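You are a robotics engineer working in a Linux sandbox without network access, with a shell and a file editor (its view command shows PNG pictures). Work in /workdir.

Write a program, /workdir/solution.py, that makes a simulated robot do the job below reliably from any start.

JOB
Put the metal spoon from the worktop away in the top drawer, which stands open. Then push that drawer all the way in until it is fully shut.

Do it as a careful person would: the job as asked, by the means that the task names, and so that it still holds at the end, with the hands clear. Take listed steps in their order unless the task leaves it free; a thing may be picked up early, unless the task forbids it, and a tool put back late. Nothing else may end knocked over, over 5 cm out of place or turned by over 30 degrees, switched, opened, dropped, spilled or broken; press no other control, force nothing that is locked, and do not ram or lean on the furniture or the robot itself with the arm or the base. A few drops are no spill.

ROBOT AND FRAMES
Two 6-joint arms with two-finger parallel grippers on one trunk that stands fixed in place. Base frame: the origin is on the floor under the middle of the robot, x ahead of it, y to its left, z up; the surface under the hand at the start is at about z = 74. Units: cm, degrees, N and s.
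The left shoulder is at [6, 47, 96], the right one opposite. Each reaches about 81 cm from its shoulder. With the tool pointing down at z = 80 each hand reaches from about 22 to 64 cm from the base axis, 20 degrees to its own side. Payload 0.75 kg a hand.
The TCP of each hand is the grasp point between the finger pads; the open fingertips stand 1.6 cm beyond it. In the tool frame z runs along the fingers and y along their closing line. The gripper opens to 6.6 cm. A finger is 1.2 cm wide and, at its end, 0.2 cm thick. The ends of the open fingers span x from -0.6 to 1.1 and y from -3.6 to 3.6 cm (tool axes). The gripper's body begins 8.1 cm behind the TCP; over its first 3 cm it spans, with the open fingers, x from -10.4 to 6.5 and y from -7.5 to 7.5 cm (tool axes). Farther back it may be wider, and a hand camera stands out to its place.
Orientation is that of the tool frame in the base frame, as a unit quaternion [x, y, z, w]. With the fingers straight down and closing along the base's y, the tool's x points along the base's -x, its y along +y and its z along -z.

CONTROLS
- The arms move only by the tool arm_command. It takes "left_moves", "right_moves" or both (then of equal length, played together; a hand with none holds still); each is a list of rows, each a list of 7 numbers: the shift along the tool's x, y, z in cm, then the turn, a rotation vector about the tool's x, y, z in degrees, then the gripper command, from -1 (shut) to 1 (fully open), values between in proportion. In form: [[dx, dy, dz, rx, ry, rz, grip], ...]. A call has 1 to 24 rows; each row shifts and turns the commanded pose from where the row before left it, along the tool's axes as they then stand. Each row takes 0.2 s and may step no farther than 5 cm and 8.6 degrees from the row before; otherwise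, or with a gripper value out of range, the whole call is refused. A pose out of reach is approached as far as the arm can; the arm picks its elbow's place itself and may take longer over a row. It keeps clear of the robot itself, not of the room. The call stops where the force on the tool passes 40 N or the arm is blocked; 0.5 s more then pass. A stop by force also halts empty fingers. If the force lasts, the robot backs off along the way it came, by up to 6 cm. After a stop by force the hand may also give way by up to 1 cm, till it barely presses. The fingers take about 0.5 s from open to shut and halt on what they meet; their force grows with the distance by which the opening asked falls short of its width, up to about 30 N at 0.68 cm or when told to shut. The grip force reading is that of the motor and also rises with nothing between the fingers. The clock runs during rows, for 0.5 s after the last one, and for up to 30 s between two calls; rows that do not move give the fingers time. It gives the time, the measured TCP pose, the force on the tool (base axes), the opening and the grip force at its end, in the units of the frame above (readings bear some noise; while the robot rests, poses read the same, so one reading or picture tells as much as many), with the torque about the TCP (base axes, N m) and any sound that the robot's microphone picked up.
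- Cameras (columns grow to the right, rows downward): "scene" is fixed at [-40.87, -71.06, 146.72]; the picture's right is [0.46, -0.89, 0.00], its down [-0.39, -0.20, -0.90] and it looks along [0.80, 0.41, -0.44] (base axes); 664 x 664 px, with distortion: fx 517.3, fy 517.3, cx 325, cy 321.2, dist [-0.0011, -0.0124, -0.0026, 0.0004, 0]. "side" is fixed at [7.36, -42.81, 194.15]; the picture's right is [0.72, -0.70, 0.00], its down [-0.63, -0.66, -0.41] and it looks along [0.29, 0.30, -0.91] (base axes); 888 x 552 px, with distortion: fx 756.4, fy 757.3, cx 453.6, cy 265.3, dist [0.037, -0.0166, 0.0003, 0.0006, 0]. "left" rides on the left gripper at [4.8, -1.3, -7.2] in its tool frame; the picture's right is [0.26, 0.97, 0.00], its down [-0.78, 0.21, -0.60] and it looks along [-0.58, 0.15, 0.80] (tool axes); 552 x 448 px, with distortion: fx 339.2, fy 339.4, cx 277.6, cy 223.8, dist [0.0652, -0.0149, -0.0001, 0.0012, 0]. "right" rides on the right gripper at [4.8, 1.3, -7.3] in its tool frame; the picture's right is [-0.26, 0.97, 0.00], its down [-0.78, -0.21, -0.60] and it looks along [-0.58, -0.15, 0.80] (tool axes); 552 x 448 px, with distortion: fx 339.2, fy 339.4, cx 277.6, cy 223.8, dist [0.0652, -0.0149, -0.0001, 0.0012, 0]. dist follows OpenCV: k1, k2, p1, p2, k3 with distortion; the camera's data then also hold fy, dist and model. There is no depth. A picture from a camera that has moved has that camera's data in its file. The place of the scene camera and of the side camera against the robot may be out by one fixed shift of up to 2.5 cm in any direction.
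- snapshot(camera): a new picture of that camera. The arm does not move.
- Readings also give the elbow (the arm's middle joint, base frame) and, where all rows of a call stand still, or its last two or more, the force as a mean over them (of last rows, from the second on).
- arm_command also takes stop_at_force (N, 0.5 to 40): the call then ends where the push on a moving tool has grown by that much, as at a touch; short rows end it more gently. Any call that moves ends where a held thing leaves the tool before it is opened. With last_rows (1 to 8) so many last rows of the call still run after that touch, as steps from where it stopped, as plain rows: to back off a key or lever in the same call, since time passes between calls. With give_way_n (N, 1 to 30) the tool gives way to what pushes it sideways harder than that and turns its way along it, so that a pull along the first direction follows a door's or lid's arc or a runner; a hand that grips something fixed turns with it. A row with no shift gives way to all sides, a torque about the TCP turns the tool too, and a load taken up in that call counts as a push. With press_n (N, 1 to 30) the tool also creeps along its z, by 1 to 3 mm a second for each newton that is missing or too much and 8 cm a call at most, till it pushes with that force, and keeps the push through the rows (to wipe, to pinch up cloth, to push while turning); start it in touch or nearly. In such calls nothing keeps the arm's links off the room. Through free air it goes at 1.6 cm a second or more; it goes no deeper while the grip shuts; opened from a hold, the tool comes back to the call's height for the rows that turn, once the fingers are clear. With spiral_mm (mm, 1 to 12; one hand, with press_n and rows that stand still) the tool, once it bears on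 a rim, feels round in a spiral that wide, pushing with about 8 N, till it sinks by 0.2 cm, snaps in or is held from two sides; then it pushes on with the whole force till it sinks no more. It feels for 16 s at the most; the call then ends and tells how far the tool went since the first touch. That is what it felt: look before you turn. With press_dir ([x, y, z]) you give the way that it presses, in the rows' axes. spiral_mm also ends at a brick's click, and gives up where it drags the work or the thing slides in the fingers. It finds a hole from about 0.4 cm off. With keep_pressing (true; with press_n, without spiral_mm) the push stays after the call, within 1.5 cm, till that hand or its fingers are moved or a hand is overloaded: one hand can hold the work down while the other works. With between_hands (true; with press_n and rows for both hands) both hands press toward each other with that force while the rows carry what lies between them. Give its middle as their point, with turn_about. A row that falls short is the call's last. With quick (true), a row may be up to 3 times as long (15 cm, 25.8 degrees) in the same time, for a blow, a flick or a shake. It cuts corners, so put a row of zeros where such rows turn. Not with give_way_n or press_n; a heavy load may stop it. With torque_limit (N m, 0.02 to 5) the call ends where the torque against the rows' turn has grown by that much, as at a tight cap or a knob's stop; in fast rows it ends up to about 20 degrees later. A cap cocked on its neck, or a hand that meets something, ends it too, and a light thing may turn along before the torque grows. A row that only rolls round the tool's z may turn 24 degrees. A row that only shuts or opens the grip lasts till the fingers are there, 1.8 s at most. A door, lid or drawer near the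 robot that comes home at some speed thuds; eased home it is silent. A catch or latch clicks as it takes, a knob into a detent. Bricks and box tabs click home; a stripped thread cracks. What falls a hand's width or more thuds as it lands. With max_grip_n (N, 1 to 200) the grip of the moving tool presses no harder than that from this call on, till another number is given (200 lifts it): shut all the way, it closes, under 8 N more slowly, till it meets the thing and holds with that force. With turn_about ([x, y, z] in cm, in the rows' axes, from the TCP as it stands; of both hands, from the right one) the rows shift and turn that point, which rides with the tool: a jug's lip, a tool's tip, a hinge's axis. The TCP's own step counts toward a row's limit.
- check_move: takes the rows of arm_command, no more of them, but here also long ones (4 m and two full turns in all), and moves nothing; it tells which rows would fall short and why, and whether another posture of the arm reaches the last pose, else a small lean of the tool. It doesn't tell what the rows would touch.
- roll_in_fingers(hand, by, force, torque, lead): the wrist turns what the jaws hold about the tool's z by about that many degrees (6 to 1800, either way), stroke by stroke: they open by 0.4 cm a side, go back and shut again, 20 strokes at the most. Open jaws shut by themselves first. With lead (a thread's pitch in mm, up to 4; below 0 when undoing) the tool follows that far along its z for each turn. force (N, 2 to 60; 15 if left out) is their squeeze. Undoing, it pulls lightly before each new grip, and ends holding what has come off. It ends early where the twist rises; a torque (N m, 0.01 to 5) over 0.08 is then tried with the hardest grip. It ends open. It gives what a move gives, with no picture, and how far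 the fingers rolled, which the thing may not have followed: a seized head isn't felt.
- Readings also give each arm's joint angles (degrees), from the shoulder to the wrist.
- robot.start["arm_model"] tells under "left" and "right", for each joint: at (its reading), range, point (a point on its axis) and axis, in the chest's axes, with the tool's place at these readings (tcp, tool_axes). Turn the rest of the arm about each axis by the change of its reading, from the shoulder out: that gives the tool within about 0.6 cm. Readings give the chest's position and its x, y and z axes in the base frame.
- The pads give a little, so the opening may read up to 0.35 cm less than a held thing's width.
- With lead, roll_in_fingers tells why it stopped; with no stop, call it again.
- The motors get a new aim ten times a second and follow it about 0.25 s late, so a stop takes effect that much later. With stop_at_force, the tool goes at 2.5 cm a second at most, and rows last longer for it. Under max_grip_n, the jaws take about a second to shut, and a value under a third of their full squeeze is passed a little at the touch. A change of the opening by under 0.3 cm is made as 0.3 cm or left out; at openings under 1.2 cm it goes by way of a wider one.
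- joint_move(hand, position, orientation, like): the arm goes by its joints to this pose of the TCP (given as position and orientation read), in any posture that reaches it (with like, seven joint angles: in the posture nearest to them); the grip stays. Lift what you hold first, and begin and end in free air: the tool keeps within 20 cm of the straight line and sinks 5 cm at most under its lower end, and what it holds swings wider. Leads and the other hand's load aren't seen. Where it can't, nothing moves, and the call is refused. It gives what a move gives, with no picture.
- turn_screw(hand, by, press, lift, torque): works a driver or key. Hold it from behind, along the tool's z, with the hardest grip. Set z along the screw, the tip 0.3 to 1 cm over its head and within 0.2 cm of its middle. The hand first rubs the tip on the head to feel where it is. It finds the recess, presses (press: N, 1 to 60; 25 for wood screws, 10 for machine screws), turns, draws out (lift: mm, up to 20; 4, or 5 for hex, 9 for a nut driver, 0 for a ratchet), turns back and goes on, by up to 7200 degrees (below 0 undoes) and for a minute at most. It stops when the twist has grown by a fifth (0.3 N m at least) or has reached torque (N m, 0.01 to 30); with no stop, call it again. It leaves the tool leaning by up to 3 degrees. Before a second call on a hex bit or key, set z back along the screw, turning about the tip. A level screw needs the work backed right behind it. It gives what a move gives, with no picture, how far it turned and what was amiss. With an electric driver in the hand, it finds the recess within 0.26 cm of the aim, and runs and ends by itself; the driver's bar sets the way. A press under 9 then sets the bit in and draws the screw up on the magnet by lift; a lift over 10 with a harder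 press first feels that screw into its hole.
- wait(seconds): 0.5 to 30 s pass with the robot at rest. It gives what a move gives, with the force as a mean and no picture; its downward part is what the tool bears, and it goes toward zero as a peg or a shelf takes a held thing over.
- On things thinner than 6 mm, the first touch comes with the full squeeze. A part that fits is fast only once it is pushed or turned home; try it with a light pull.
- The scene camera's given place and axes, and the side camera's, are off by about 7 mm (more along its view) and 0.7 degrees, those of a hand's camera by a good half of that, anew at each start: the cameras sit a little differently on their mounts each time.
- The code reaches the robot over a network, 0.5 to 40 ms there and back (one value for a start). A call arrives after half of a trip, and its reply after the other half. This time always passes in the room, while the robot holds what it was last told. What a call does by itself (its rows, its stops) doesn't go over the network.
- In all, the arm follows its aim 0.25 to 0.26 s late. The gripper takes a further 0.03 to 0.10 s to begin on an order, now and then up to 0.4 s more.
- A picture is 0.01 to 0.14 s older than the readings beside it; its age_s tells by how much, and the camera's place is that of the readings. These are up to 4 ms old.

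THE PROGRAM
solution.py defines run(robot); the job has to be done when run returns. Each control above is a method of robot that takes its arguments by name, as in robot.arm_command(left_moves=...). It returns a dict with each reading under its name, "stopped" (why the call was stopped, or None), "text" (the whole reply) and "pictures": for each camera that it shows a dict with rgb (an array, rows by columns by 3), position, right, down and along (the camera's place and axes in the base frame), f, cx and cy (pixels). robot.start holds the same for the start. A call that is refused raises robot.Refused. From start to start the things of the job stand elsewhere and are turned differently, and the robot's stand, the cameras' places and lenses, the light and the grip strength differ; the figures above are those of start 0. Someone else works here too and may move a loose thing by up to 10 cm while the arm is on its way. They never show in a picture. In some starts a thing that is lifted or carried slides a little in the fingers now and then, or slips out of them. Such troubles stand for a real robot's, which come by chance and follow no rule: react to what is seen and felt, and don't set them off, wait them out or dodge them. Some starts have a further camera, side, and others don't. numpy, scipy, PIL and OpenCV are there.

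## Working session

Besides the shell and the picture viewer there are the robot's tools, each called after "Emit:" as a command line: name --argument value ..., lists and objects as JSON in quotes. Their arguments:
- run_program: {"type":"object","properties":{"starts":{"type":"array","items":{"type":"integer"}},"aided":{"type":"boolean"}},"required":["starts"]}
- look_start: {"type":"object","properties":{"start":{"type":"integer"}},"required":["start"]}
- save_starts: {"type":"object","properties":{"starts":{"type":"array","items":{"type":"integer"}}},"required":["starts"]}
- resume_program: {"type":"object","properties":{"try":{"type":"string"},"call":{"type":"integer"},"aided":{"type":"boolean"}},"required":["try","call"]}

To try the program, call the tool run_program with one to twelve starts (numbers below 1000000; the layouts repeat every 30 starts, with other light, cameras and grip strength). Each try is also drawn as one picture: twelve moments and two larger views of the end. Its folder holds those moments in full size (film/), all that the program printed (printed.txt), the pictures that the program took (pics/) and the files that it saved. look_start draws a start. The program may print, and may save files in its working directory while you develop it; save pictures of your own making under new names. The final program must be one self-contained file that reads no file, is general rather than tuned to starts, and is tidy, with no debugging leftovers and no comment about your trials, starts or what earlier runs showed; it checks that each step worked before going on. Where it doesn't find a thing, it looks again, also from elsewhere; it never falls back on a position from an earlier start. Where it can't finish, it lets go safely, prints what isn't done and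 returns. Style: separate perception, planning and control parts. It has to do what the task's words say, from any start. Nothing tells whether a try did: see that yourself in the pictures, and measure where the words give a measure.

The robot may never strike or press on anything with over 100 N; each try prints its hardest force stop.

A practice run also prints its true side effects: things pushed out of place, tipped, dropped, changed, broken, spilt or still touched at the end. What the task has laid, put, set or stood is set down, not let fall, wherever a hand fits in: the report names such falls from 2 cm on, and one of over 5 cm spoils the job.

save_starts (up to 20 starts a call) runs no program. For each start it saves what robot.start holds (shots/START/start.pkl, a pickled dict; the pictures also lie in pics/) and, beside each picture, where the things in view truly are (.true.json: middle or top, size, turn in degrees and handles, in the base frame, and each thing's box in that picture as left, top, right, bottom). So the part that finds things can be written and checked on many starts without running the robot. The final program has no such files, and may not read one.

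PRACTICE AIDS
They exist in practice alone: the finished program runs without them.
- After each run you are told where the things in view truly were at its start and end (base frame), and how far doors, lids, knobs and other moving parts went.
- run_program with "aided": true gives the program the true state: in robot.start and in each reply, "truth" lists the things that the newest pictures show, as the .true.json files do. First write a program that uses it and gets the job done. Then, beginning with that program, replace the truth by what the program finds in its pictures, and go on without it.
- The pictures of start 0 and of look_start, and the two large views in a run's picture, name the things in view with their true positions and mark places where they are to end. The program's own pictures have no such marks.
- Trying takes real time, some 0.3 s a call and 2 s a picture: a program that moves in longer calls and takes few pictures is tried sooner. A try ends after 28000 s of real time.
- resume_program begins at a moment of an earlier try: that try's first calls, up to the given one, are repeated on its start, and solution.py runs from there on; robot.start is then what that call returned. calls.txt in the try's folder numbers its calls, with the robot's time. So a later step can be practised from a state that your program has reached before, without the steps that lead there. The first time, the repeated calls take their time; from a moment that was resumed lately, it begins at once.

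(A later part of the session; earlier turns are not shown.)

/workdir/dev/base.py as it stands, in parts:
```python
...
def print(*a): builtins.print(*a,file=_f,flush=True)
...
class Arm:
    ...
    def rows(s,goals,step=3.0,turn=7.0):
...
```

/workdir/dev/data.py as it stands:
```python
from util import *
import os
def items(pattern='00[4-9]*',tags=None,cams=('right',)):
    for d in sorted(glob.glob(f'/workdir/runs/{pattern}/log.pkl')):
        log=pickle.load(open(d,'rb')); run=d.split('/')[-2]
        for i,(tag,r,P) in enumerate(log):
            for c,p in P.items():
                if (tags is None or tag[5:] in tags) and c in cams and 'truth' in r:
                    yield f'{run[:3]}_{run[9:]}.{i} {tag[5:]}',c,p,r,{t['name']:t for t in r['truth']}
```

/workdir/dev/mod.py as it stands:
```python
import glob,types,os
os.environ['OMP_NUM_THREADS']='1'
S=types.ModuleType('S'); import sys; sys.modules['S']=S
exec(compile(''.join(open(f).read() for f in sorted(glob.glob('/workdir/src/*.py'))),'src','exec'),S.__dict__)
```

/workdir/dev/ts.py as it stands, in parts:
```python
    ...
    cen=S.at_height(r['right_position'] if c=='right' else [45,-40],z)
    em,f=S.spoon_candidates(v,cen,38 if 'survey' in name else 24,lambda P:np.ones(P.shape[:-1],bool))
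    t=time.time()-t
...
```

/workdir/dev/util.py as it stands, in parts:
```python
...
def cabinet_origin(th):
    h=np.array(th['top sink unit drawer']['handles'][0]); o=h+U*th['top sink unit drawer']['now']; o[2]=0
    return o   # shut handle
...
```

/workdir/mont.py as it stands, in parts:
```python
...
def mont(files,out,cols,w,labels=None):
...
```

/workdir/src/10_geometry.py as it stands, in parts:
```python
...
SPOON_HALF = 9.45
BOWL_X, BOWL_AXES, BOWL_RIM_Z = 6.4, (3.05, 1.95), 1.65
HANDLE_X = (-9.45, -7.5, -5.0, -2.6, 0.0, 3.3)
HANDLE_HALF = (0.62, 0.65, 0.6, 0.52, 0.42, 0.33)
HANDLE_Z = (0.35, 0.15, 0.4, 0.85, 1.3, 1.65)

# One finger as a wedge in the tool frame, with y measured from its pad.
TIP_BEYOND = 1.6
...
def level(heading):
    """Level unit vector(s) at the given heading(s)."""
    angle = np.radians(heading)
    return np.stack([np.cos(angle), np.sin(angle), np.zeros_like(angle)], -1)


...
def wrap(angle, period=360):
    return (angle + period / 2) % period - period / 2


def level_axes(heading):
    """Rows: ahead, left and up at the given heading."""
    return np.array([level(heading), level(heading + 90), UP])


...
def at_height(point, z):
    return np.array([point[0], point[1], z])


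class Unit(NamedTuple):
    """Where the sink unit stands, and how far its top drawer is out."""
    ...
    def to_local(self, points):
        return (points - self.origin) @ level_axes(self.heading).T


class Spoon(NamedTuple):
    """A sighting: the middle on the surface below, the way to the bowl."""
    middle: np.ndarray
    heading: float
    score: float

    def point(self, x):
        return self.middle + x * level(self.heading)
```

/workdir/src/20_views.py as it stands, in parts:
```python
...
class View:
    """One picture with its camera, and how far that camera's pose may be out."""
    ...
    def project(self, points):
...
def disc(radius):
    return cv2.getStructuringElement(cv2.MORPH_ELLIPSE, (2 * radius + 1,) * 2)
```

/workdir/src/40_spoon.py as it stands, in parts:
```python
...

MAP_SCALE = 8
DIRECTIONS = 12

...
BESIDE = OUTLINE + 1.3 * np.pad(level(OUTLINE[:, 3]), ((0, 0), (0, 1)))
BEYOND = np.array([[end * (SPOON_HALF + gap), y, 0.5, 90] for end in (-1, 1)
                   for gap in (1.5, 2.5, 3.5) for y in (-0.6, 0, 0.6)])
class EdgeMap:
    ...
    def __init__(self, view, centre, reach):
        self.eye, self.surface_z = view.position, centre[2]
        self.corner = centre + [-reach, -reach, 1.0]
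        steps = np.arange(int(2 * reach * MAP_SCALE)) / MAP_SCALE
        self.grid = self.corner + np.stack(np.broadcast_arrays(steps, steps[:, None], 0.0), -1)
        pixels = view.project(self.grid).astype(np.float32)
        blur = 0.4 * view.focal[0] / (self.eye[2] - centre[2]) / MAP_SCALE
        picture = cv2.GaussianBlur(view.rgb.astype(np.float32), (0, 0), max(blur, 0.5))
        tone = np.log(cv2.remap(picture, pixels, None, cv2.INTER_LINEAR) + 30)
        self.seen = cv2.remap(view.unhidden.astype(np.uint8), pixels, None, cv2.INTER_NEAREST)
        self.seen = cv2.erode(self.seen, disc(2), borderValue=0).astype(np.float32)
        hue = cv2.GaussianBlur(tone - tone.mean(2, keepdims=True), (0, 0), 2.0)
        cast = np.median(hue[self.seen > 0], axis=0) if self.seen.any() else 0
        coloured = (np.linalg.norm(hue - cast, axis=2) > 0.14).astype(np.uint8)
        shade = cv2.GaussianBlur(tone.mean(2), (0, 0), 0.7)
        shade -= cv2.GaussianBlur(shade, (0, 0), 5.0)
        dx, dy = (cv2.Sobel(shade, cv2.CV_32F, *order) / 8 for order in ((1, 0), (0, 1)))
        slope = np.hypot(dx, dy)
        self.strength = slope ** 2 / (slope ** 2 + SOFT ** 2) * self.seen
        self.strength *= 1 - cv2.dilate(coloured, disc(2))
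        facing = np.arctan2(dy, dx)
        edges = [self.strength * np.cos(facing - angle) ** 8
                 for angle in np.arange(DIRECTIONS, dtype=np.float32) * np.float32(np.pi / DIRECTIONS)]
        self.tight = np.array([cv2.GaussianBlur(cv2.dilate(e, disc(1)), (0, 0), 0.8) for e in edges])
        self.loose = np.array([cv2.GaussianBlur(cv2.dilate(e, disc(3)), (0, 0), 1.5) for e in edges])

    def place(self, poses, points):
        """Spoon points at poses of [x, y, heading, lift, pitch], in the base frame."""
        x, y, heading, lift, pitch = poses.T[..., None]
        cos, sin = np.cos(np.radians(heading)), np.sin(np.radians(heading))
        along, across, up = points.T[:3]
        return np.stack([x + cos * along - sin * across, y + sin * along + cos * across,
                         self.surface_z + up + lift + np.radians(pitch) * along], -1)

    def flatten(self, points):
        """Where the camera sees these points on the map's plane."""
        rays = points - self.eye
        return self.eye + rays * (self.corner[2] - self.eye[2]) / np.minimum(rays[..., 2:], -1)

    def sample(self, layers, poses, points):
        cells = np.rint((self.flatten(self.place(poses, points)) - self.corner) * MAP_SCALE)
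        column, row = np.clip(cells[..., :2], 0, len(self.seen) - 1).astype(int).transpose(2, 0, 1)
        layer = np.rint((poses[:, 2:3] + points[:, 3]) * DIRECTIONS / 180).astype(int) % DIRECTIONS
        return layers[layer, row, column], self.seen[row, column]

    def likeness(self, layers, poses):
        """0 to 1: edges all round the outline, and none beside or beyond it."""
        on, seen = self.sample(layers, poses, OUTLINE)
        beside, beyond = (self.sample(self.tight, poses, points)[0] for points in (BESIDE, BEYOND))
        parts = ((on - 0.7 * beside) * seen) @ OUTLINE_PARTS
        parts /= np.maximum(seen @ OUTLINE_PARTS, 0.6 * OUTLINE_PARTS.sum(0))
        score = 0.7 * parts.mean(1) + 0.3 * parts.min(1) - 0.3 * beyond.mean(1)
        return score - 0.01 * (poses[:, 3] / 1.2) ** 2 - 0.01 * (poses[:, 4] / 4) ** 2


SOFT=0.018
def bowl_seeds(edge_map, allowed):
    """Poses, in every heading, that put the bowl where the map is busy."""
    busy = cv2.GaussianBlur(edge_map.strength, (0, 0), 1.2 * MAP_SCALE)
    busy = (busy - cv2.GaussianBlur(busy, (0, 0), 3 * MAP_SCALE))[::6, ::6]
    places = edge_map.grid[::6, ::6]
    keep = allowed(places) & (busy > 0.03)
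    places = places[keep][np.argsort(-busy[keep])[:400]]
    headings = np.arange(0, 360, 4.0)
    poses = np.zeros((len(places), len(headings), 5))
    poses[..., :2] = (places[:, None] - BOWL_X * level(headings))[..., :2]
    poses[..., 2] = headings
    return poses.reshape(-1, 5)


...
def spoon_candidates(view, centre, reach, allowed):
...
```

View /workdir/v/a.png

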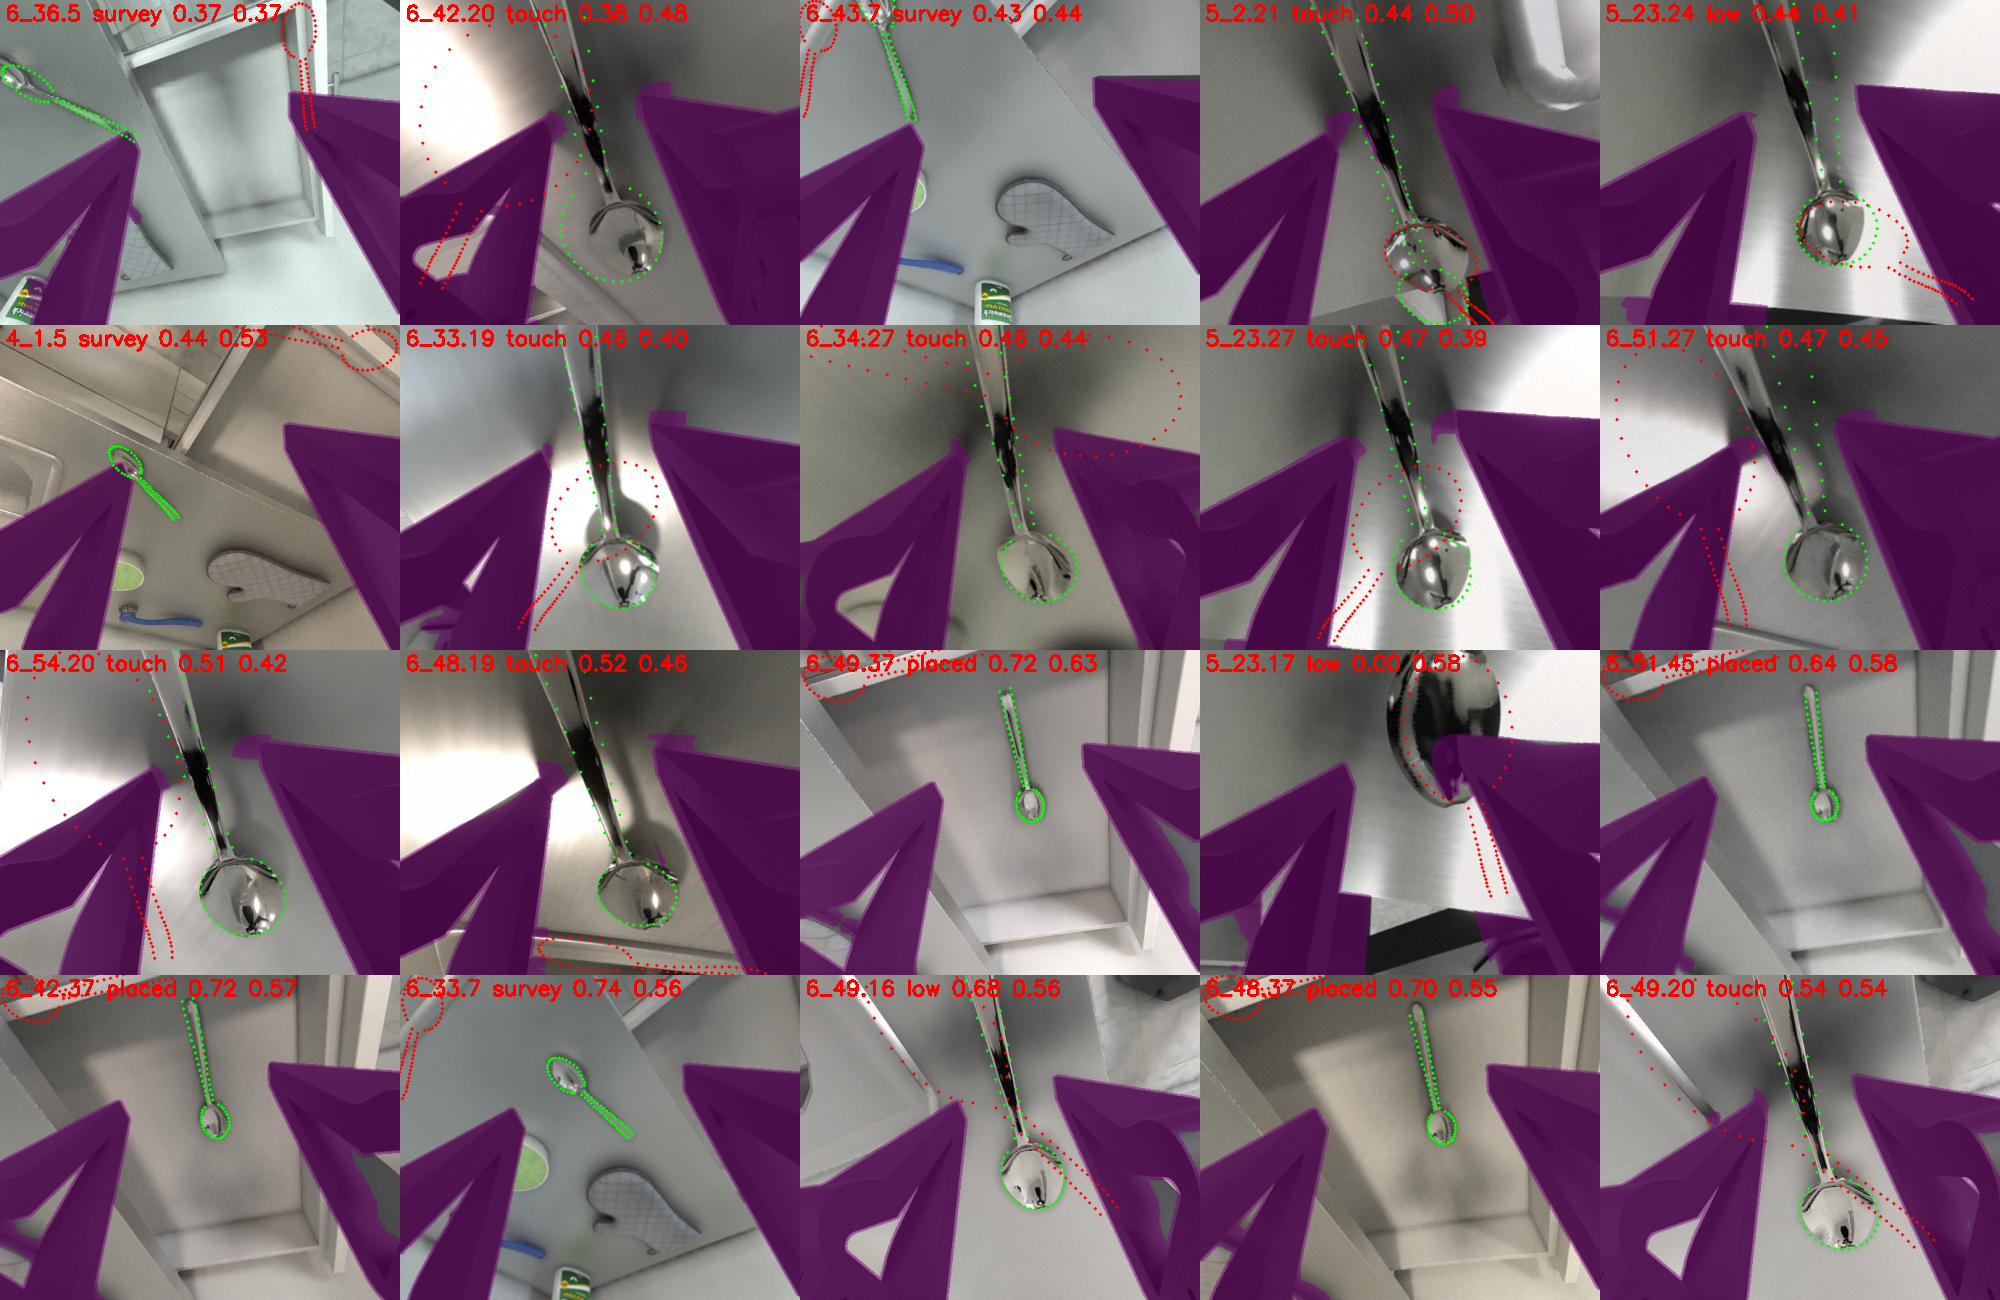

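```bash
cd /workdir; python - <<'EOF'
s=open('src/40_spoon.py').read()
s=s.replace("MAP_SCALE = 8\n","")
s=s.replace('''        steps = np.arange(int(2 * reach * MAP_SCALE)) / MAP_SCALE
''','''        self.scale = np.clip(0.7 * view.focal[0] / (self.eye[2] - centre[2]), 8, 24)
        steps = np.arange(0, 2 * reach, 1 / self.scale)
''')
s=s.replace('''        blur = 0.4 * view.focal[0] / (self.eye[2] - centre[2]) / MAP_SCALE
        picture = cv2.GaussianBlur(view.rgb.astype(np.float32), (0, 0), max(blur, 0.5))
''','''        picture = cv2.GaussianBlur(view.rgb.astype(np.float32), (0, 0), 0.6)
''')
s=s.replace("cv2.dilate(e, disc(1)), (0, 0), 0.8)","cv2.dilate(e, disc(round(0.11*self.scale))), (0, 0), 0.08*self.scale)")
s=s.replace("cv2.dilate(e, disc(3)), (0, 0), 1.5)","cv2.dilate(e, disc(round(0.36*self.scale))), (0, 0), 0.18*self.scale)")
s=s.replace("- self.corner) * MAP_SCALE","- self.corner) * self.scale")
s=s.replace("* MAP_SCALE","* edge_map.scale")
s=s.replace("[::6, ::6]","[::k, ::k]").replace('''    busy = cv2.GaussianBlur(edge''','''    k=round(0.75*edge_map.scale)
    busy = cv2.GaussianBlur(edge''')
open('src/40_spoon.py','w').write(s)
EOF
cd dev; sed -i "s/38 if 'survey' in name else 24/38 if 'survey' in name else 13 if name.split()[1] in ('low','touch') else 22/" ts.py; python ts.py survey,hover,mid,low,touch,placed
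```

```text
139 visible 110 time 0.8197854405684437
good [0.38 0.44 0.44 0.51 0.52 0.53 0.53 0.56 0.57 0.57 0.57 0.59 0.59 0.6  0.6  0.6  0.61 0.61 0.61 0.61 0.62 0.64 0.64 0.64 0.64 0.64 0.64 0.64 0.65 0.65 0.65 0.65 0.66 0.66 0.66 0.66 0.66 0.66 0.67
 0.67 0.68 0.68 0.68 0.68 0.68 0.68 0.68 0.69 0.69 0.69 0.69 0.7  0.7  0.7  0.7  0.7  0.7  0.7  0.7  0.71 0.71 0.71 0.71 0.71 0.71 0.71 0.71 0.71 0.71 0.71 0.72 0.72 0.72 0.72 0.72 0.72 0.72 0.72
 0.73 0.73 0.74 0.74 0.74 0.74 0.74 0.74 0.74 0.74 0.74 0.75 0.75 0.75 0.75 0.75 0.75 0.76 0.76 0.76 0.77 0.77 0.77 0.77 0.78 0.78 0.79 0.8  0.8  0.8  0.81 0.82]
bad [0.49 0.49 0.49 0.49 0.49 0.49 0.5  0.5  0.5  0.5  0.51 0.51 0.51 0.51 0.53 0.53 0.54 0.54 0.54 0.55 0.56 0.57 0.57 0.59 0.63]
```

View /workdir/v/a.png

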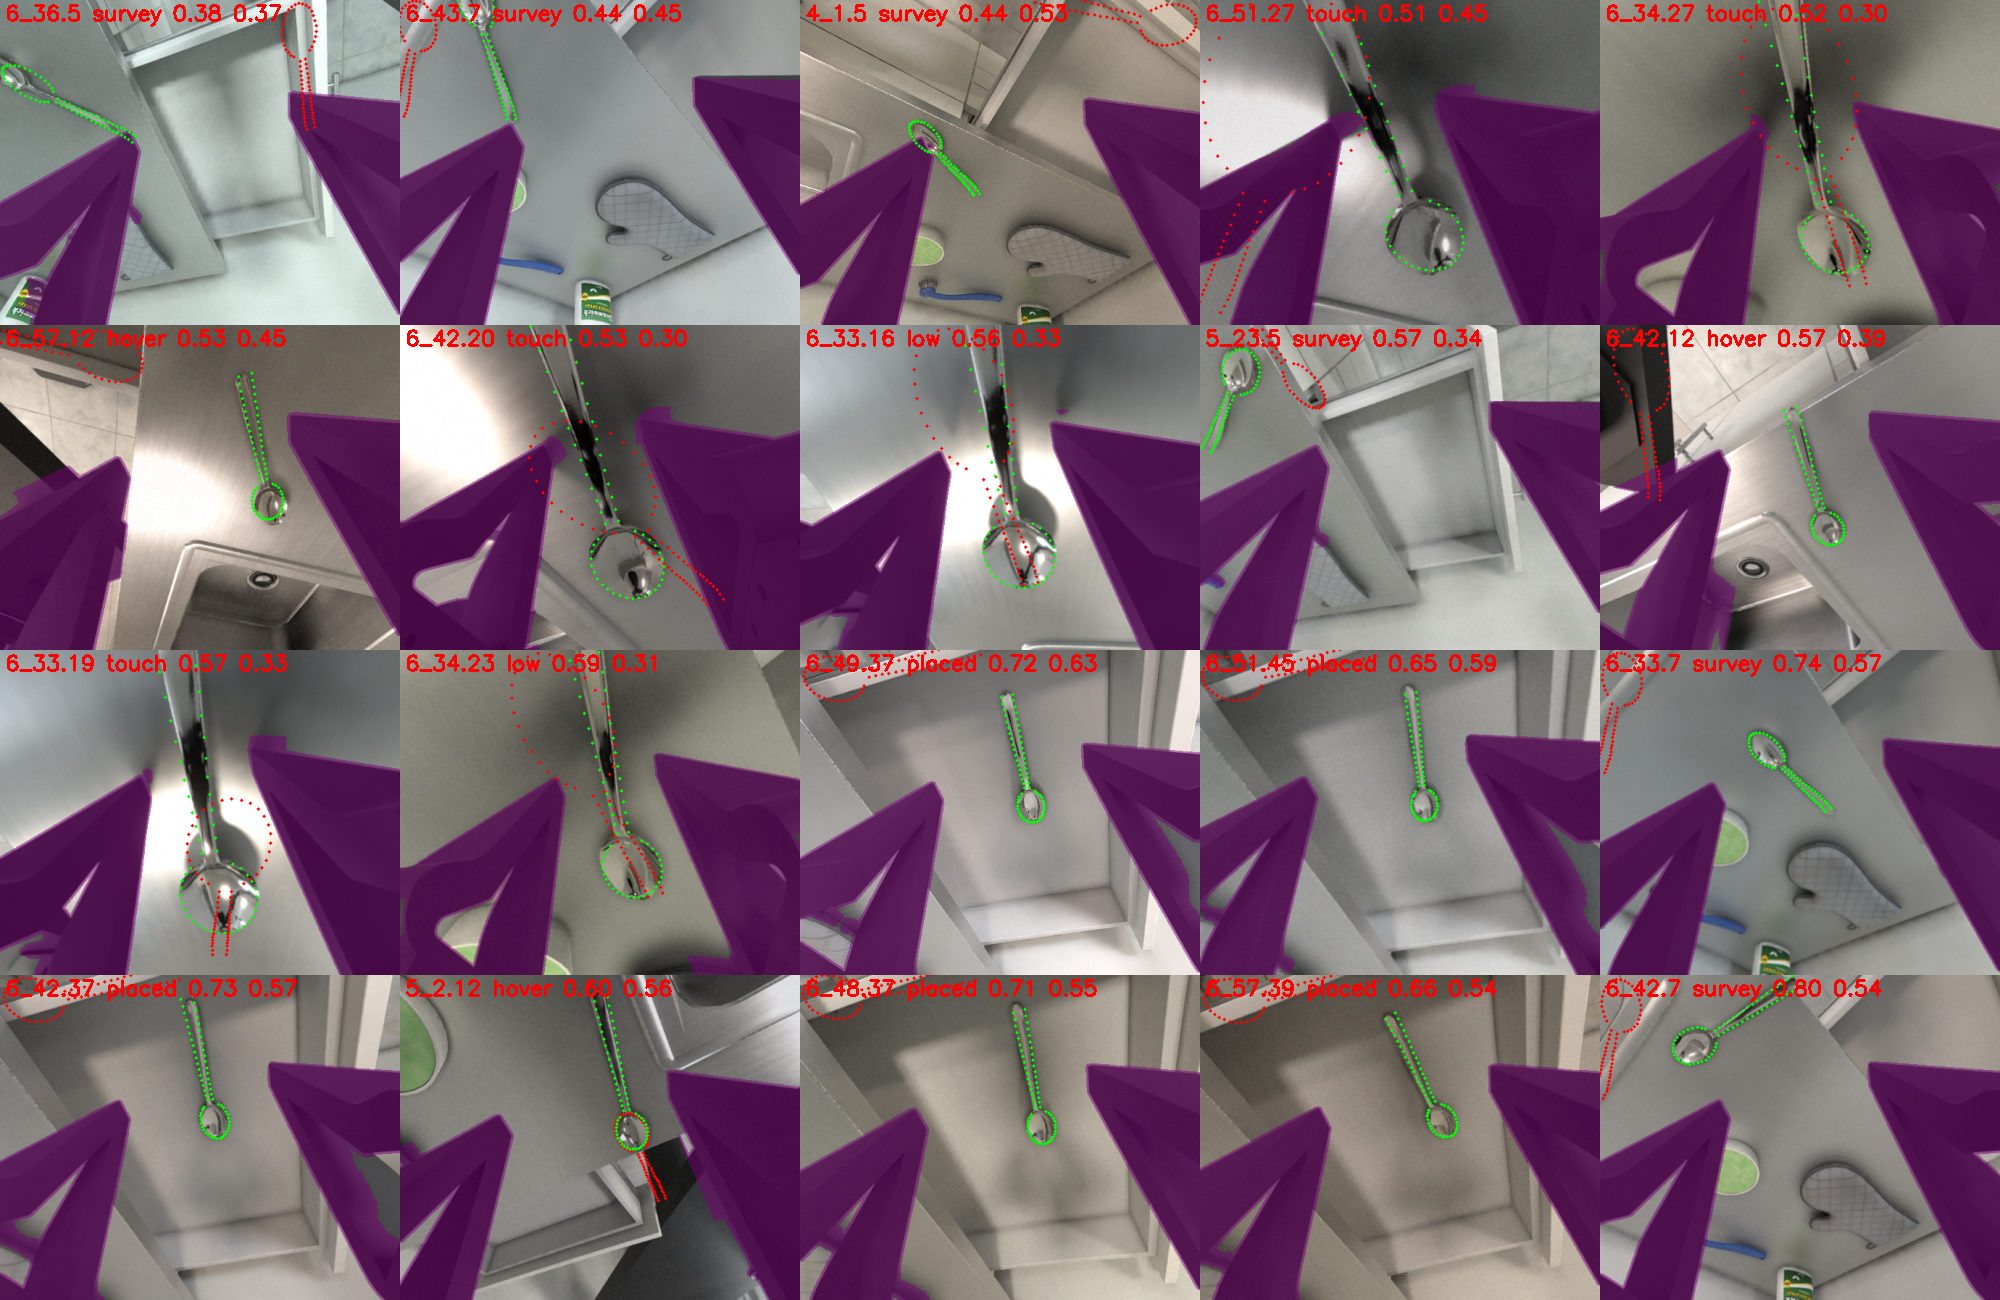

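```bash
cd /workdir; python - <<'EOF'
s=open('src/40_spoon.py').read()
s=s.replace('''        beside, beyond = (self.sample(self.tight, poses, points)[0] for points in (BESIDE, BEYOND))
''','''        beside, beyond = (edges + 0.45 * (1 - known) for edges, known in
                          (self.sample(self.tight, poses, points) for points in (BESIDE, BEYOND)))
''')
open('src/40_spoon.py','w').write(s)
EOF
cd dev; cat > t8.py <<'EOF'
from data import *
from mod import S
out=[]
for tags in (['touch','low'],['mid','hover'],['survey','placed']):
  acc=0;n=0
  for name,c,p,r,th in items(tags=tags):
    sp=th['spoon']; g=np.array(sp['centre']); z=76.8 if g[2]<85 else 91
    v=S.View(c,p,r)
    em,f=S.spoon_candidates(v,S.at_height(g,z),14,lambda P:np.linalg.norm(P[...,:2]-g[:2],axis=-1)<11)
    if not f: continue
    s,q=f[0]
    if s<0.55 or abs(S.wrap(q[2]-sp['yaw']))>16: continue
    x,y=np.meshgrid(np.arange(-11,11,1/60),np.arange(-3,3,1/60))
    zz=np.interp(x,S.HANDLE_X,S.HANDLE_Z)
    P=em.flatten(em.place(q[None],np.stack([x,y,zz],-1).reshape(-1,3)))[0].reshape(*x.shape,3)
    m=((P-em.corner)*em.scale).astype(np.float32)
    acc=acc+cv2.remap(em.strength,m[...,0].copy(),m[...,1].copy(),1); n=n+cv2.remap(em.seen,m[...,0].copy(),m[...,1].copy(),1)
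  im=cv2.cvtColor((255*acc/np.maximum(n,3)).astype(np.uint8),cv2.COLOR_GRAY2BGR)
  for a in S.OUTLINE: cv2.circle(im,(int((a[0]+11)*60),int((a[1]+3)*60)),2,(0,0,255),-1)
  out.append(im)
cv2.imwrite('/workdir/v/a.png',np.vstack(out))
EOF
python t8.py
```

```text
(no output)
```

View /workdir/v/a.png

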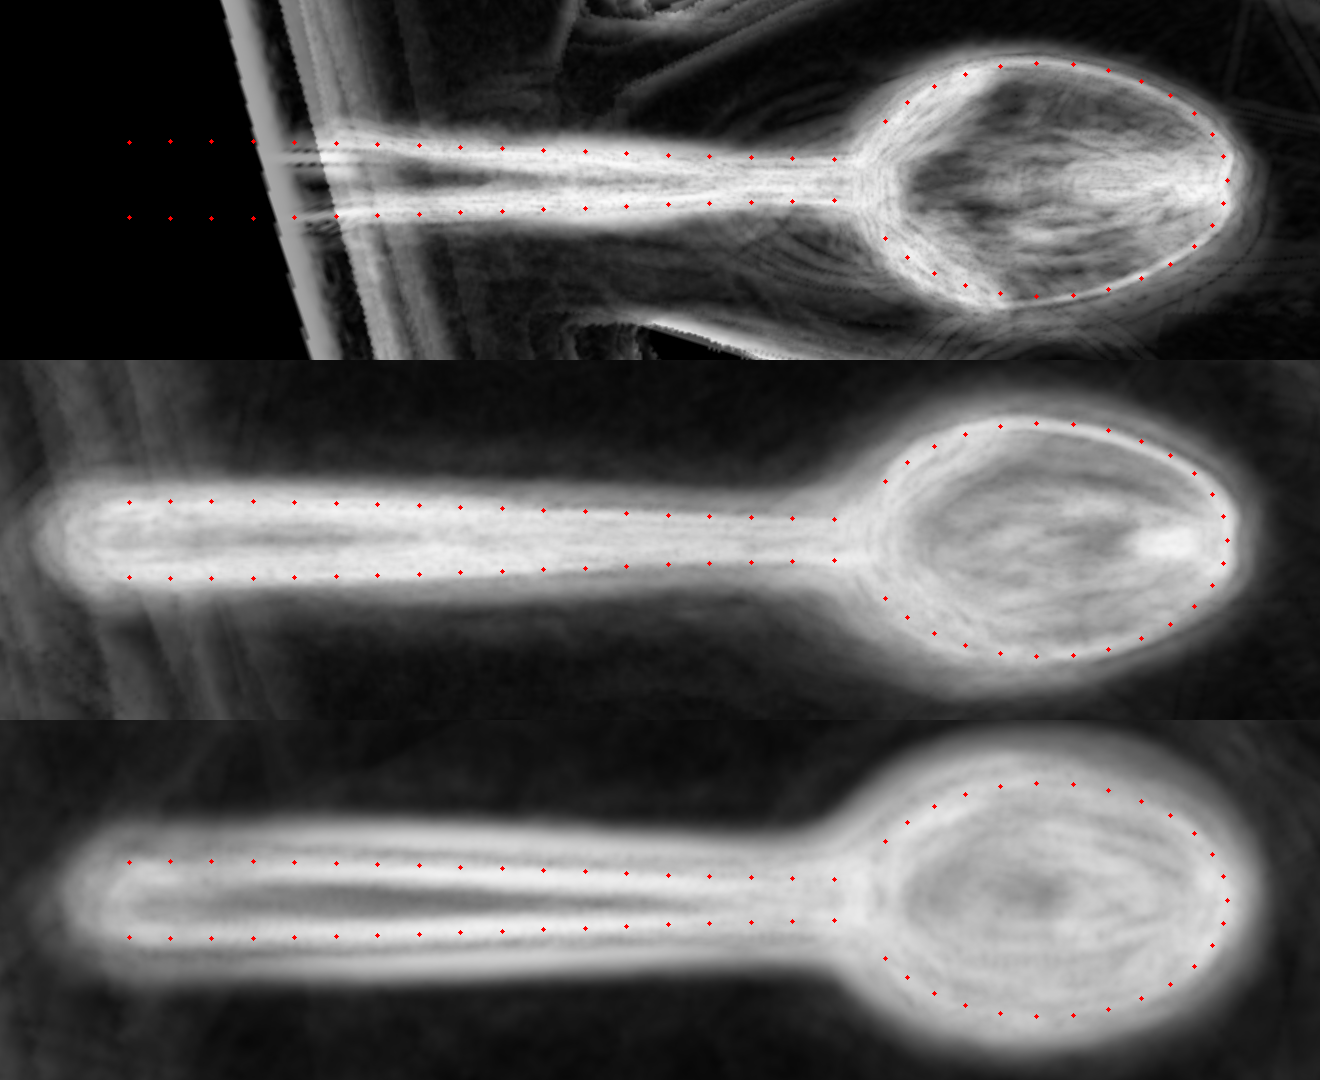

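```bash
cd /workdir; python - <<'EOF'
s=open('src/40_spoon.py').read()
s=s.replace("cv2.remap(picture, pixels, None, cv2.INTER_LINEAR)","cv2.remap(picture, pixels, None, cv2.INTER_LINEAR, None, cv2.BORDER_REPLICATE)")
s=s.replace("        shade -= cv2.GaussianBlur(shade, (0, 0), 5.0)\n","        if HP: shade -= cv2.GaussianBlur(shade, (0, 0), HP)\n")
s=s.replace("SOFT=0.018","SOFT=0.018;HP=0")
open('src/40_spoon.py','w').write(s)
EOF
cd dev; cat > t9.py <<'EOF'
from data import *
from mod import S
D=list(items(tags='survey,hover,mid,low,touch,placed'.split(',')))
for par in sys.argv[1:]:
  exec(par,S.__dict__); res={}
  for name,c,p,r,th in D:
    sp=th['spoon']; g=np.array(sp['centre']); z=76.8 if g[2]<85 else 91; tag=name.split()[1]
    v=S.View(c,p,r); un=S.Unit(cabinet_origin(th)-0.3*U,-45,32)
    def allowed(P):
        u,w,_=np.moveaxis(un.to_local(P),-1,0)
        if z<80: return (u>-28)&(u<3)&(abs(w)<25)
        return (u>-3)&(u<50)&(w<33)&((w>-44)|(u<12))
    em,f=S.spoon_candidates(v,S.at_height(r['right_position'],z),{'survey':38,'low':13,'touch':13}.get(tag,22),allowed)
    ok=[np.hypot(*(q[:2]-g[:2]))<7 and abs(S.wrap(q[2]-sp['yaw']))<16 for s,q in f]
    good=max([s for (s,q),o in zip(f,ok) if o],default=0); bad=max([s for (s,q),o in zip(f,ok) if not o],default=0)
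    px=v.project(em.place(np.array([[*g[:2],sp['yaw'],0,0]]),S.OUTLINE)[0]); vis=((px>0)&(px<v.rgb.shape[1::-1])).all(1); vis[vis]=v.unhidden[px[vis,1].astype(int),px[vis,0].astype(int)]
    res.setdefault(tag,[]).append((good if vis.mean()>(0.65 if tag in('low','touch','mid') else 0.9) else 9,bad))
  print(par)
  for t,a in res.items():
    a=np.array(a); print('  ',t,np.sort(a[:,0])[:5],np.median(a[:,0][a[:,0]<9]).round(2),np.sort(a[:,1])[-5:])
EOF
(python t9.py 'SOFT=0.018;HP=0' 'SOFT=0.012;HP=0' > /tmp/o1 &  python t9.py 'SOFT=0.028;HP=0' 'SOFT=0.018;HP=10' > /tmp/o2; wait); cat /tmp/o1 /tmp/o2
```

```text
SOFT=0.018;HP=0
   survey [0.45 0.6  0.6  0.62 0.63] 0.72 [0.36 0.36 0.37 0.43 0.5 ]
   hover [0.42 0.56 0.57 0.6  0.61] 0.69 [0.35 0.35 0.38 0.39 0.39]
   mid [0.52 0.56 0.57 0.58 0.6 ] 0.63 [0.31 0.33 0.33 0.35 0.36]
   low [0.49 0.5  0.52 0.52 0.53] 0.55 [0.24 0.26 0.28 0.32 0.39]
   touch [0.41 0.43 0.45 0.46 0.5 ] 0.54 [0.3  0.32 0.33 0.37 0.41]
   placed [0.52 0.61 0.62 0.63 0.63] 0.64 [0.28 0.28 0.29 0.3  0.3 ]
SOFT=0.012;HP=0
   survey [0.45 0.62 0.63 0.63 0.63] 0.71 [0.36 0.39 0.41 0.44 0.52]
   hover [0.4  0.58 0.59 0.61 0.61] 0.68 [0.35 0.38 0.39 0.4  0.42]
   mid [0.51 0.54 0.57 0.57 0.57] 0.65 [0.34 0.35 0.35 0.36 0.38]
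   low [0.45 0.49 0.49 0.49 0.52] 0.56 [0.26 0.29 0.31 0.36 0.37]
   touch [0.39 0.41 0.41 0.43 0.45] 0.52 [0.32 0.33 0.34 0.35 0.41]
   placed [0.51 0.58 0.6  0.61 0.62] 0.63 [0.31 0.31 0.31 0.32 0.36]
SOFT=0.028;HP=0
   survey [0.42 0.52 0.55 0.59 0.6 ] 0.68 [0.31 0.33 0.34 0.38 0.43]
   hover [0.4  0.46 0.53 0.55 0.57] 0.65 [0.32 0.34 0.34 0.37 0.38]
   mid [0.49 0.51 0.53 0.55 0.56] 0.61 [0.27 0.28 0.34 0.34 0.36]
   low [0.46 0.48 0.49 0.5  0.5 ] 0.52 [0.24 0.24 0.24 0.27 0.36]
   touch [0.4  0.4  0.42 0.47 0.48] 0.52 [0.28 0.29 0.31 0.36 0.4 ]
   placed [0.52 0.58 0.58 0.59 0.59] 0.61 [0.26 0.26 0.27 0.27 0.28]
SOFT=0.018;HP=10
   survey [0.43 0.6  0.6  0.62 0.65] 0.71 [0.34 0.38 0.39 0.41 0.5 ]
   hover [0.43 0.54 0.57 0.57 0.58] 0.64 [0.38 0.39 0.39 0.4  0.42]
   mid [0.53 0.53 0.54 0.55 0.56] 0.62 [0.32 0.34 0.34 0.38 0.43]
   low [0.49 0.5  0.51 0.52 0.53] 0.54 [0.24 0.24 0.28 0.29 0.32]
   touch [0.38 0.44 0.44 0.45 0.47] 0.49 [0.24 0.24 0.31 0.34 0.35]
   placed [0.63 0.66 0.66 0.66 0.68] 0.7 [0.28 0.28 0.28 0.29 0.3 ]
```

```bash
cd /workdir; cat > src/40_spoon.py <<'EOF'
# ----------------------------------------------------- perception: the spoon

DIRECTIONS = 12


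def spoon_outline():
    """Rows of [x, y, z, facing]: three arcs of the bowl, two sides of the handle."""
    turn = np.radians(np.linspace(-150, 150, 27))
    bowl = np.column_stack([
        BOWL_X + BOWL_AXES[0] * np.cos(turn), BOWL_AXES[1] * np.sin(turn),
        np.full_like(turn, BOWL_RIM_Z),
        np.degrees(np.arctan2(BOWL_AXES[0] * np.sin(turn), BOWL_AXES[1] * np.cos(turn)))])
    x = np.linspace(HANDLE_X[0] + 0.6, HANDLE_X[-1] - 0.4, 18)
    half, z = np.interp(x, HANDLE_X, HANDLE_HALF), np.interp(x, HANDLE_X, HANDLE_Z)
    sides = [np.column_stack([x, side * half, z, np.full_like(x, 90 * side)]) for side in (1, -1)]
    return np.vstack([bowl, *sides]), np.repeat(np.eye(5), [9, 9, 9, len(x), len(x)], axis=0)


OUTLINE, OUTLINE_PARTS = spoon_outline()
BESIDE = OUTLINE + 1.3 * np.pad(level(OUTLINE[:, 3]), ((0, 0), (0, 1)))
BEYOND = np.array([[end * (SPOON_HALF + gap), y, 0.5, 90] for end in (-1, 1)
                   for gap in (1.5, 2.5, 3.5) for y in (-0.6, 0, 0.6)])


def edge_strength(rgb, seen):
    """How sharp an edge runs through each pixel, 0 to 1, and the way it faces."""
    tone = np.log(rgb + 30)
    hue = cv2.GaussianBlur(tone - tone.mean(2, keepdims=True), (0, 0), 2.0)
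    cast = np.median(hue[seen > 0], axis=0) if seen.any() else 0
    coloured = cv2.dilate((np.linalg.norm(hue - cast, axis=2) > 0.14).astype(np.uint8), disc(2))
    shade = cv2.GaussianBlur(tone.mean(2), (0, 0), 0.7)
    dx, dy = (cv2.Sobel(shade, cv2.CV_32F, *order) / 8 for order in ((1, 0), (0, 1)))
    energy = dx ** 2 + dy ** 2
    return energy / (energy + 0.017 ** 2) * seen * (1 - coloured), np.arctan2(dy, dx)


class EdgeMap:
    """A view laid flat just above a level surface: its colourless edges, by direction.

    Spoon poses on it are rows of [x, y, heading, lift, pitch]. The last two take
    up errors in the camera's pose; the lift runs along the line of sight.
    """

    def __init__(self, view, centre, reach):
        self.eye, self.surface_z = view.position, centre[2]
        self.corner = centre + [-reach, -reach, HANDLE_MIDDLE_Z]
        self.scale = np.clip(0.7 * view.focal[0] / (self.eye[2] - centre[2]), 8, 24)
        steps = np.arange(0, 2 * reach, 1 / self.scale)
        self.grid = self.corner + np.stack(np.broadcast_arrays(steps, steps[:, None], 0.0), -1)
        pixels = view.project(self.grid).astype(np.float32)
        rgb = cv2.remap(cv2.GaussianBlur(view.rgb.astype(np.float32), (0, 0), 0.6),
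                        pixels, None, cv2.INTER_LINEAR, None, cv2.BORDER_REPLICATE)
        seen = cv2.remap(view.unhidden.astype(np.uint8), pixels, None, cv2.INTER_NEAREST)
        self.seen = cv2.erode(seen, disc(2), borderValue=0).astype(np.float32)
        self.strength, facing = edge_strength(rgb, self.seen)
        layers = [self.strength * np.cos(facing - k * np.pi / DIRECTIONS) ** 8
                  for k in range(DIRECTIONS)]
        self.tight, self.loose = (np.array([self.blurred(self.widened(layer, play), play * 0.6)
                                            for layer in layers]) for play in (0.12, 0.35))

    def blurred(self, layer, width):
        return cv2.GaussianBlur(layer, (0, 0), width * self.scale)

    def widened(self, layer, width):
        return cv2.dilate(layer, disc(round(width * self.scale)))

    def flattened(self, poses, points):
        """Where on the map the camera sees these points of a spoon at each pose."""
        x, y, heading, lift, pitch = poses.T[..., None]
        cos, sin = np.cos(np.radians(heading)), np.sin(np.radians(heading))
        along, across, up = points.T[:3]
        drop = self.eye[2] - self.corner[2]
        nearer = 1 - lift / drop
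        rays = np.stack([(x - self.eye[0]) * nearer + cos * along - sin * across,
                         (y - self.eye[1]) * nearer + sin * along + cos * across], -1)
        depth = self.eye[2] - (self.surface_z + up + lift + np.radians(pitch) * along)
        return self.eye[:2] + rays * (drop / np.maximum(depth, 1))[..., None]

    def sample(self, layers, poses, points):
        cells = np.rint((self.flattened(poses, points) - self.corner[:2]) * self.scale)
        column, row = np.clip(cells, 0, len(self.seen) - 1).astype(int).transpose(2, 0, 1)
        layer = np.rint((poses[:, 2:3] + points[:, 3]) * DIRECTIONS / 180).astype(int) % DIRECTIONS
        return layers[layer, row, column], self.seen[row, column]

    def likeness(self, layers, poses):
        """Up to 1: edges all round the outline, and none beside or beyond it."""
        on, seen = self.sample(layers, poses, OUTLINE)
        beside, beyond = (edges + 0.45 * (1 - known) for edges, known in
                          (self.sample(self.tight, poses, points) for points in (BESIDE, BEYOND)))
        parts = ((on - 0.7 * beside) * seen) @ OUTLINE_PARTS
        parts /= np.maximum(seen @ OUTLINE_PARTS, 0.6 * OUTLINE_PARTS.sum(0))
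        score = 0.7 * parts.mean(1) + 0.3 * parts.min(1) - 0.3 * beyond.mean(1)
        height = self.eye[2] - self.surface_z
        return score - 0.01 * ((poses[:, 3] / (0.5 + 0.03 * height)) ** 2 + (poses[:, 4] / 4) ** 2)


def bowl_seeds(edge_map, allowed):
    """Poses, in every heading, that put the bowl where the map is busy."""
    stride = round(0.75 * edge_map.scale)
    busy = edge_map.blurred(edge_map.strength, 1.2)[::stride, ::stride]
    busy = busy - cv2.GaussianBlur(busy, (0, 0), 4)
    places = edge_map.grid[::stride, ::stride]
    keep = allowed(places) & (busy > 0.03)
    places = places[keep][np.argsort(-busy[keep])[:400]]
    headings = np.arange(0, 360, 4.0)
    middles = (places[:, None] - BOWL_X * level(headings)).reshape(-1, 3)
    poses = np.column_stack([middles[:, :2], np.tile(headings, len(places)), 0 * middles[:, :2]])
    return poses[allowed(middles)]


def polish(edge_map, pose):
    """Climb to the best pose nearby, by trials that narrow round the best ones."""
    random = np.random.default_rng(0)
    spread = np.diag([0.5, 0.5, 3.0, 0.8, 3.5]) ** 2
    for _ in range(10):
        trials = np.vstack([pose, random.multivariate_normal(pose, spread, 300)])
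        scores = edge_map.likeness(edge_map.tight, trials)
        order = np.argsort(-scores)
        pose, spread = trials[order[0]], 0.35 * spread + 0.65 * np.cov(trials[order[:25]].T)
    return Spoon(np.array([*pose[:2], edge_map.surface_z]), pose[2], scores[order[0]], pose)


def spoon_candidates(view, centre, reach, allowed):
    edge_map = EdgeMap(view, centre, reach)
    seeds = bowl_seeds(edge_map, allowed)
    scores = edge_map.likeness(edge_map.loose, seeds)
    found = []
    while len(seeds) and len(found) < 6:
        seed = seeds[np.argmax(scores)]
        found.append(polish(edge_map, seed))
        gaps = seeds - seed
        others = (np.hypot(gaps[:, 0], gaps[:, 1]) > 1.0) | (np.abs(wrap(gaps[:, 2])) > 20)
        seeds, scores = seeds[others], scores[others]
    return edge_map, sorted(found, key=lambda spoon: -spoon.score)
EOF
python - <<'EOF'
s=open('/workdir/src/10_geometry.py').read()
s=s.replace("    score: float\n","    score: float\n    pose: np.ndarray = None\n").replace("HANDLE_Z = (0.35, 0.15, 0.4, 0.85, 1.3, 1.65)\n","HANDLE_Z = (0.35, 0.15, 0.4, 0.85, 1.3, 1.65)\nHANDLE_MIDDLE_Z = 1.3\n")
open('/workdir/src/10_geometry.py','w').write(s)
EOF
cd dev; cat > ts.py <<'EOF'
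from data import *
from mod import S
import time
tags=sys.argv[1].split(','); pat=sys.argv[2] if len(sys.argv)>2 else '00[4-9]*'
ims=[];lab=[];rows=[];res={}
for name,c,p,r,th in items(pat,tags=tags):
    sp=th['spoon']; g=np.array(sp['centre']); z=76.8 if g[2]<85 else 91; tag=name.split()[1]
    v=S.View(c,p,r); un=S.Unit(cabinet_origin(th)-0.3*U,-45,32); t=time.time()
    def allowed(P):
        u,w,_=np.moveaxis(un.to_local(P),-1,0)
        if z<80: return (u>-28)&(u<3)&(abs(w)<25)
        return (u>-3)&(u<50)&(w<33)&((w>-44)|(u<12))
    em,f=S.spoon_candidates(v,S.at_height(r['right_position'],z),{'survey':38,'low':15,'touch':15}.get(tag,22),allowed)
    t=time.time()-t
    ok=[np.hypot(*(s.middle-g)[:2])<7 and abs(S.wrap(s.heading-sp['yaw']))<16 for s in f]
    G=[s for s,o in zip(f,ok) if o]; B=[s for s,o in zip(f,ok) if not o]
    good=G[0].score if G else 0; bad=B[0].score if B else 0
    P3=lambda q:v.project(np.column_stack([em.flattened(q[None],S.OUTLINE)[0],np.full(len(S.OUTLINE),em.corner[2])]))
    px=P3(np.array([*g[:2],sp['yaw'],0,0])); vis=((px>0)&(px<v.rgb.shape[1::-1])).all(1); vis[vis]=v.unhidden[px[vis,1].astype(int),px[vis,0].astype(int)]
    vis=vis.mean()>(0.65 if tag in('low','touch','mid') else 0.9)
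    e=[*(S.level_axes(sp['yaw'])@(G[0].middle-g))[:2],S.wrap(G[0].heading-sp['yaw']),*G[0].pose[3:]] if G and vis else [np.nan]*5
    rows.append((good if vis else 9,bad,t,*e)); res.setdefault(tag,[]).append(rows[-1])
    im=v.rgb[...,::-1].copy(); im[~v.unhidden]=im[~v.unhidden]//2+np.uint8([60,0,60])
    for L,col in ((B,(0,0,255)),(G,(0,255,0))):
        for s in L[:1]:
            for a in P3(s.pose): cv2.circle(im,tuple(np.rint(a).astype(int).tolist()),2,col,-1)
    ims.append(im); lab.append(f'{name} {good:.2f} {bad:.2f}')
for t,a in res.items():
    a=np.array(a); print(t,np.sort(a[:,0])[:5],np.median(a[:,0][a[:,0]<9]).round(2),np.sort(a[:,1])[-4:],'t',a[:,2].mean().round(2),'err',np.nanmean(a[:,3:],0),np.nanstd(a[:,3:],0))
A=np.array(rows); order=list(np.argsort(A[:,0])[:10])+list(np.argsort(-A[:,1])[:5])
mont([ims[i] for i in order],'/workdir/v/a.png',5,400,[lab[i][2:] for i in order])
EOF
python ts.py survey,hover,mid,low,touch,placed
```

```text
survey [0.46 0.61 0.63 0.64 0.66] 0.73 [0.38 0.39 0.45 0.51] t 0.63 err [ 0.46  0.2  -0.41  0.32  0.96] [1.19 0.95 2.23 0.78 1.51]
hover [0.46 0.59 0.59 0.6  0.62] 0.71 [0.37 0.4  0.4  0.41] t 0.47 err [-0.2   0.09  0.3  -0.1   0.68] [0.8  0.65 2.54 0.63 2.09]
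mid [0.53 0.59 0.6  0.6  0.61] 0.68 [0.35 0.36 0.39 0.39] t 0.7 err [-0.37  0.1   0.6  -0.22  1.56] [0.91 0.37 2.61 0.33 1.6 ]
low [0.49 0.5  0.52 0.54 0.54] 0.57 [0.29 0.3  0.31 0.32] t 0.66 err [ 0.12  0.07  0.52 -0.77  1.22] [0.24 0.31 2.83 0.49 2.37]
touch [0.39 0.42 0.44 0.45 0.5 ] 0.55 [0.34 0.34 0.36 0.39] t 0.79 err [ 0.16  0.05  0.42 -0.91  1.26] [0.32 0.29 2.76 0.47 1.82]
placed [0.53 0.61 0.63 0.63 0.64] 0.65 [0.   0.   0.   0.05] t 0.46 err [-0.59 -0.23 -0.14  0.42  0.27] [1.07 1.01 3.13 0.58 1.23]
```

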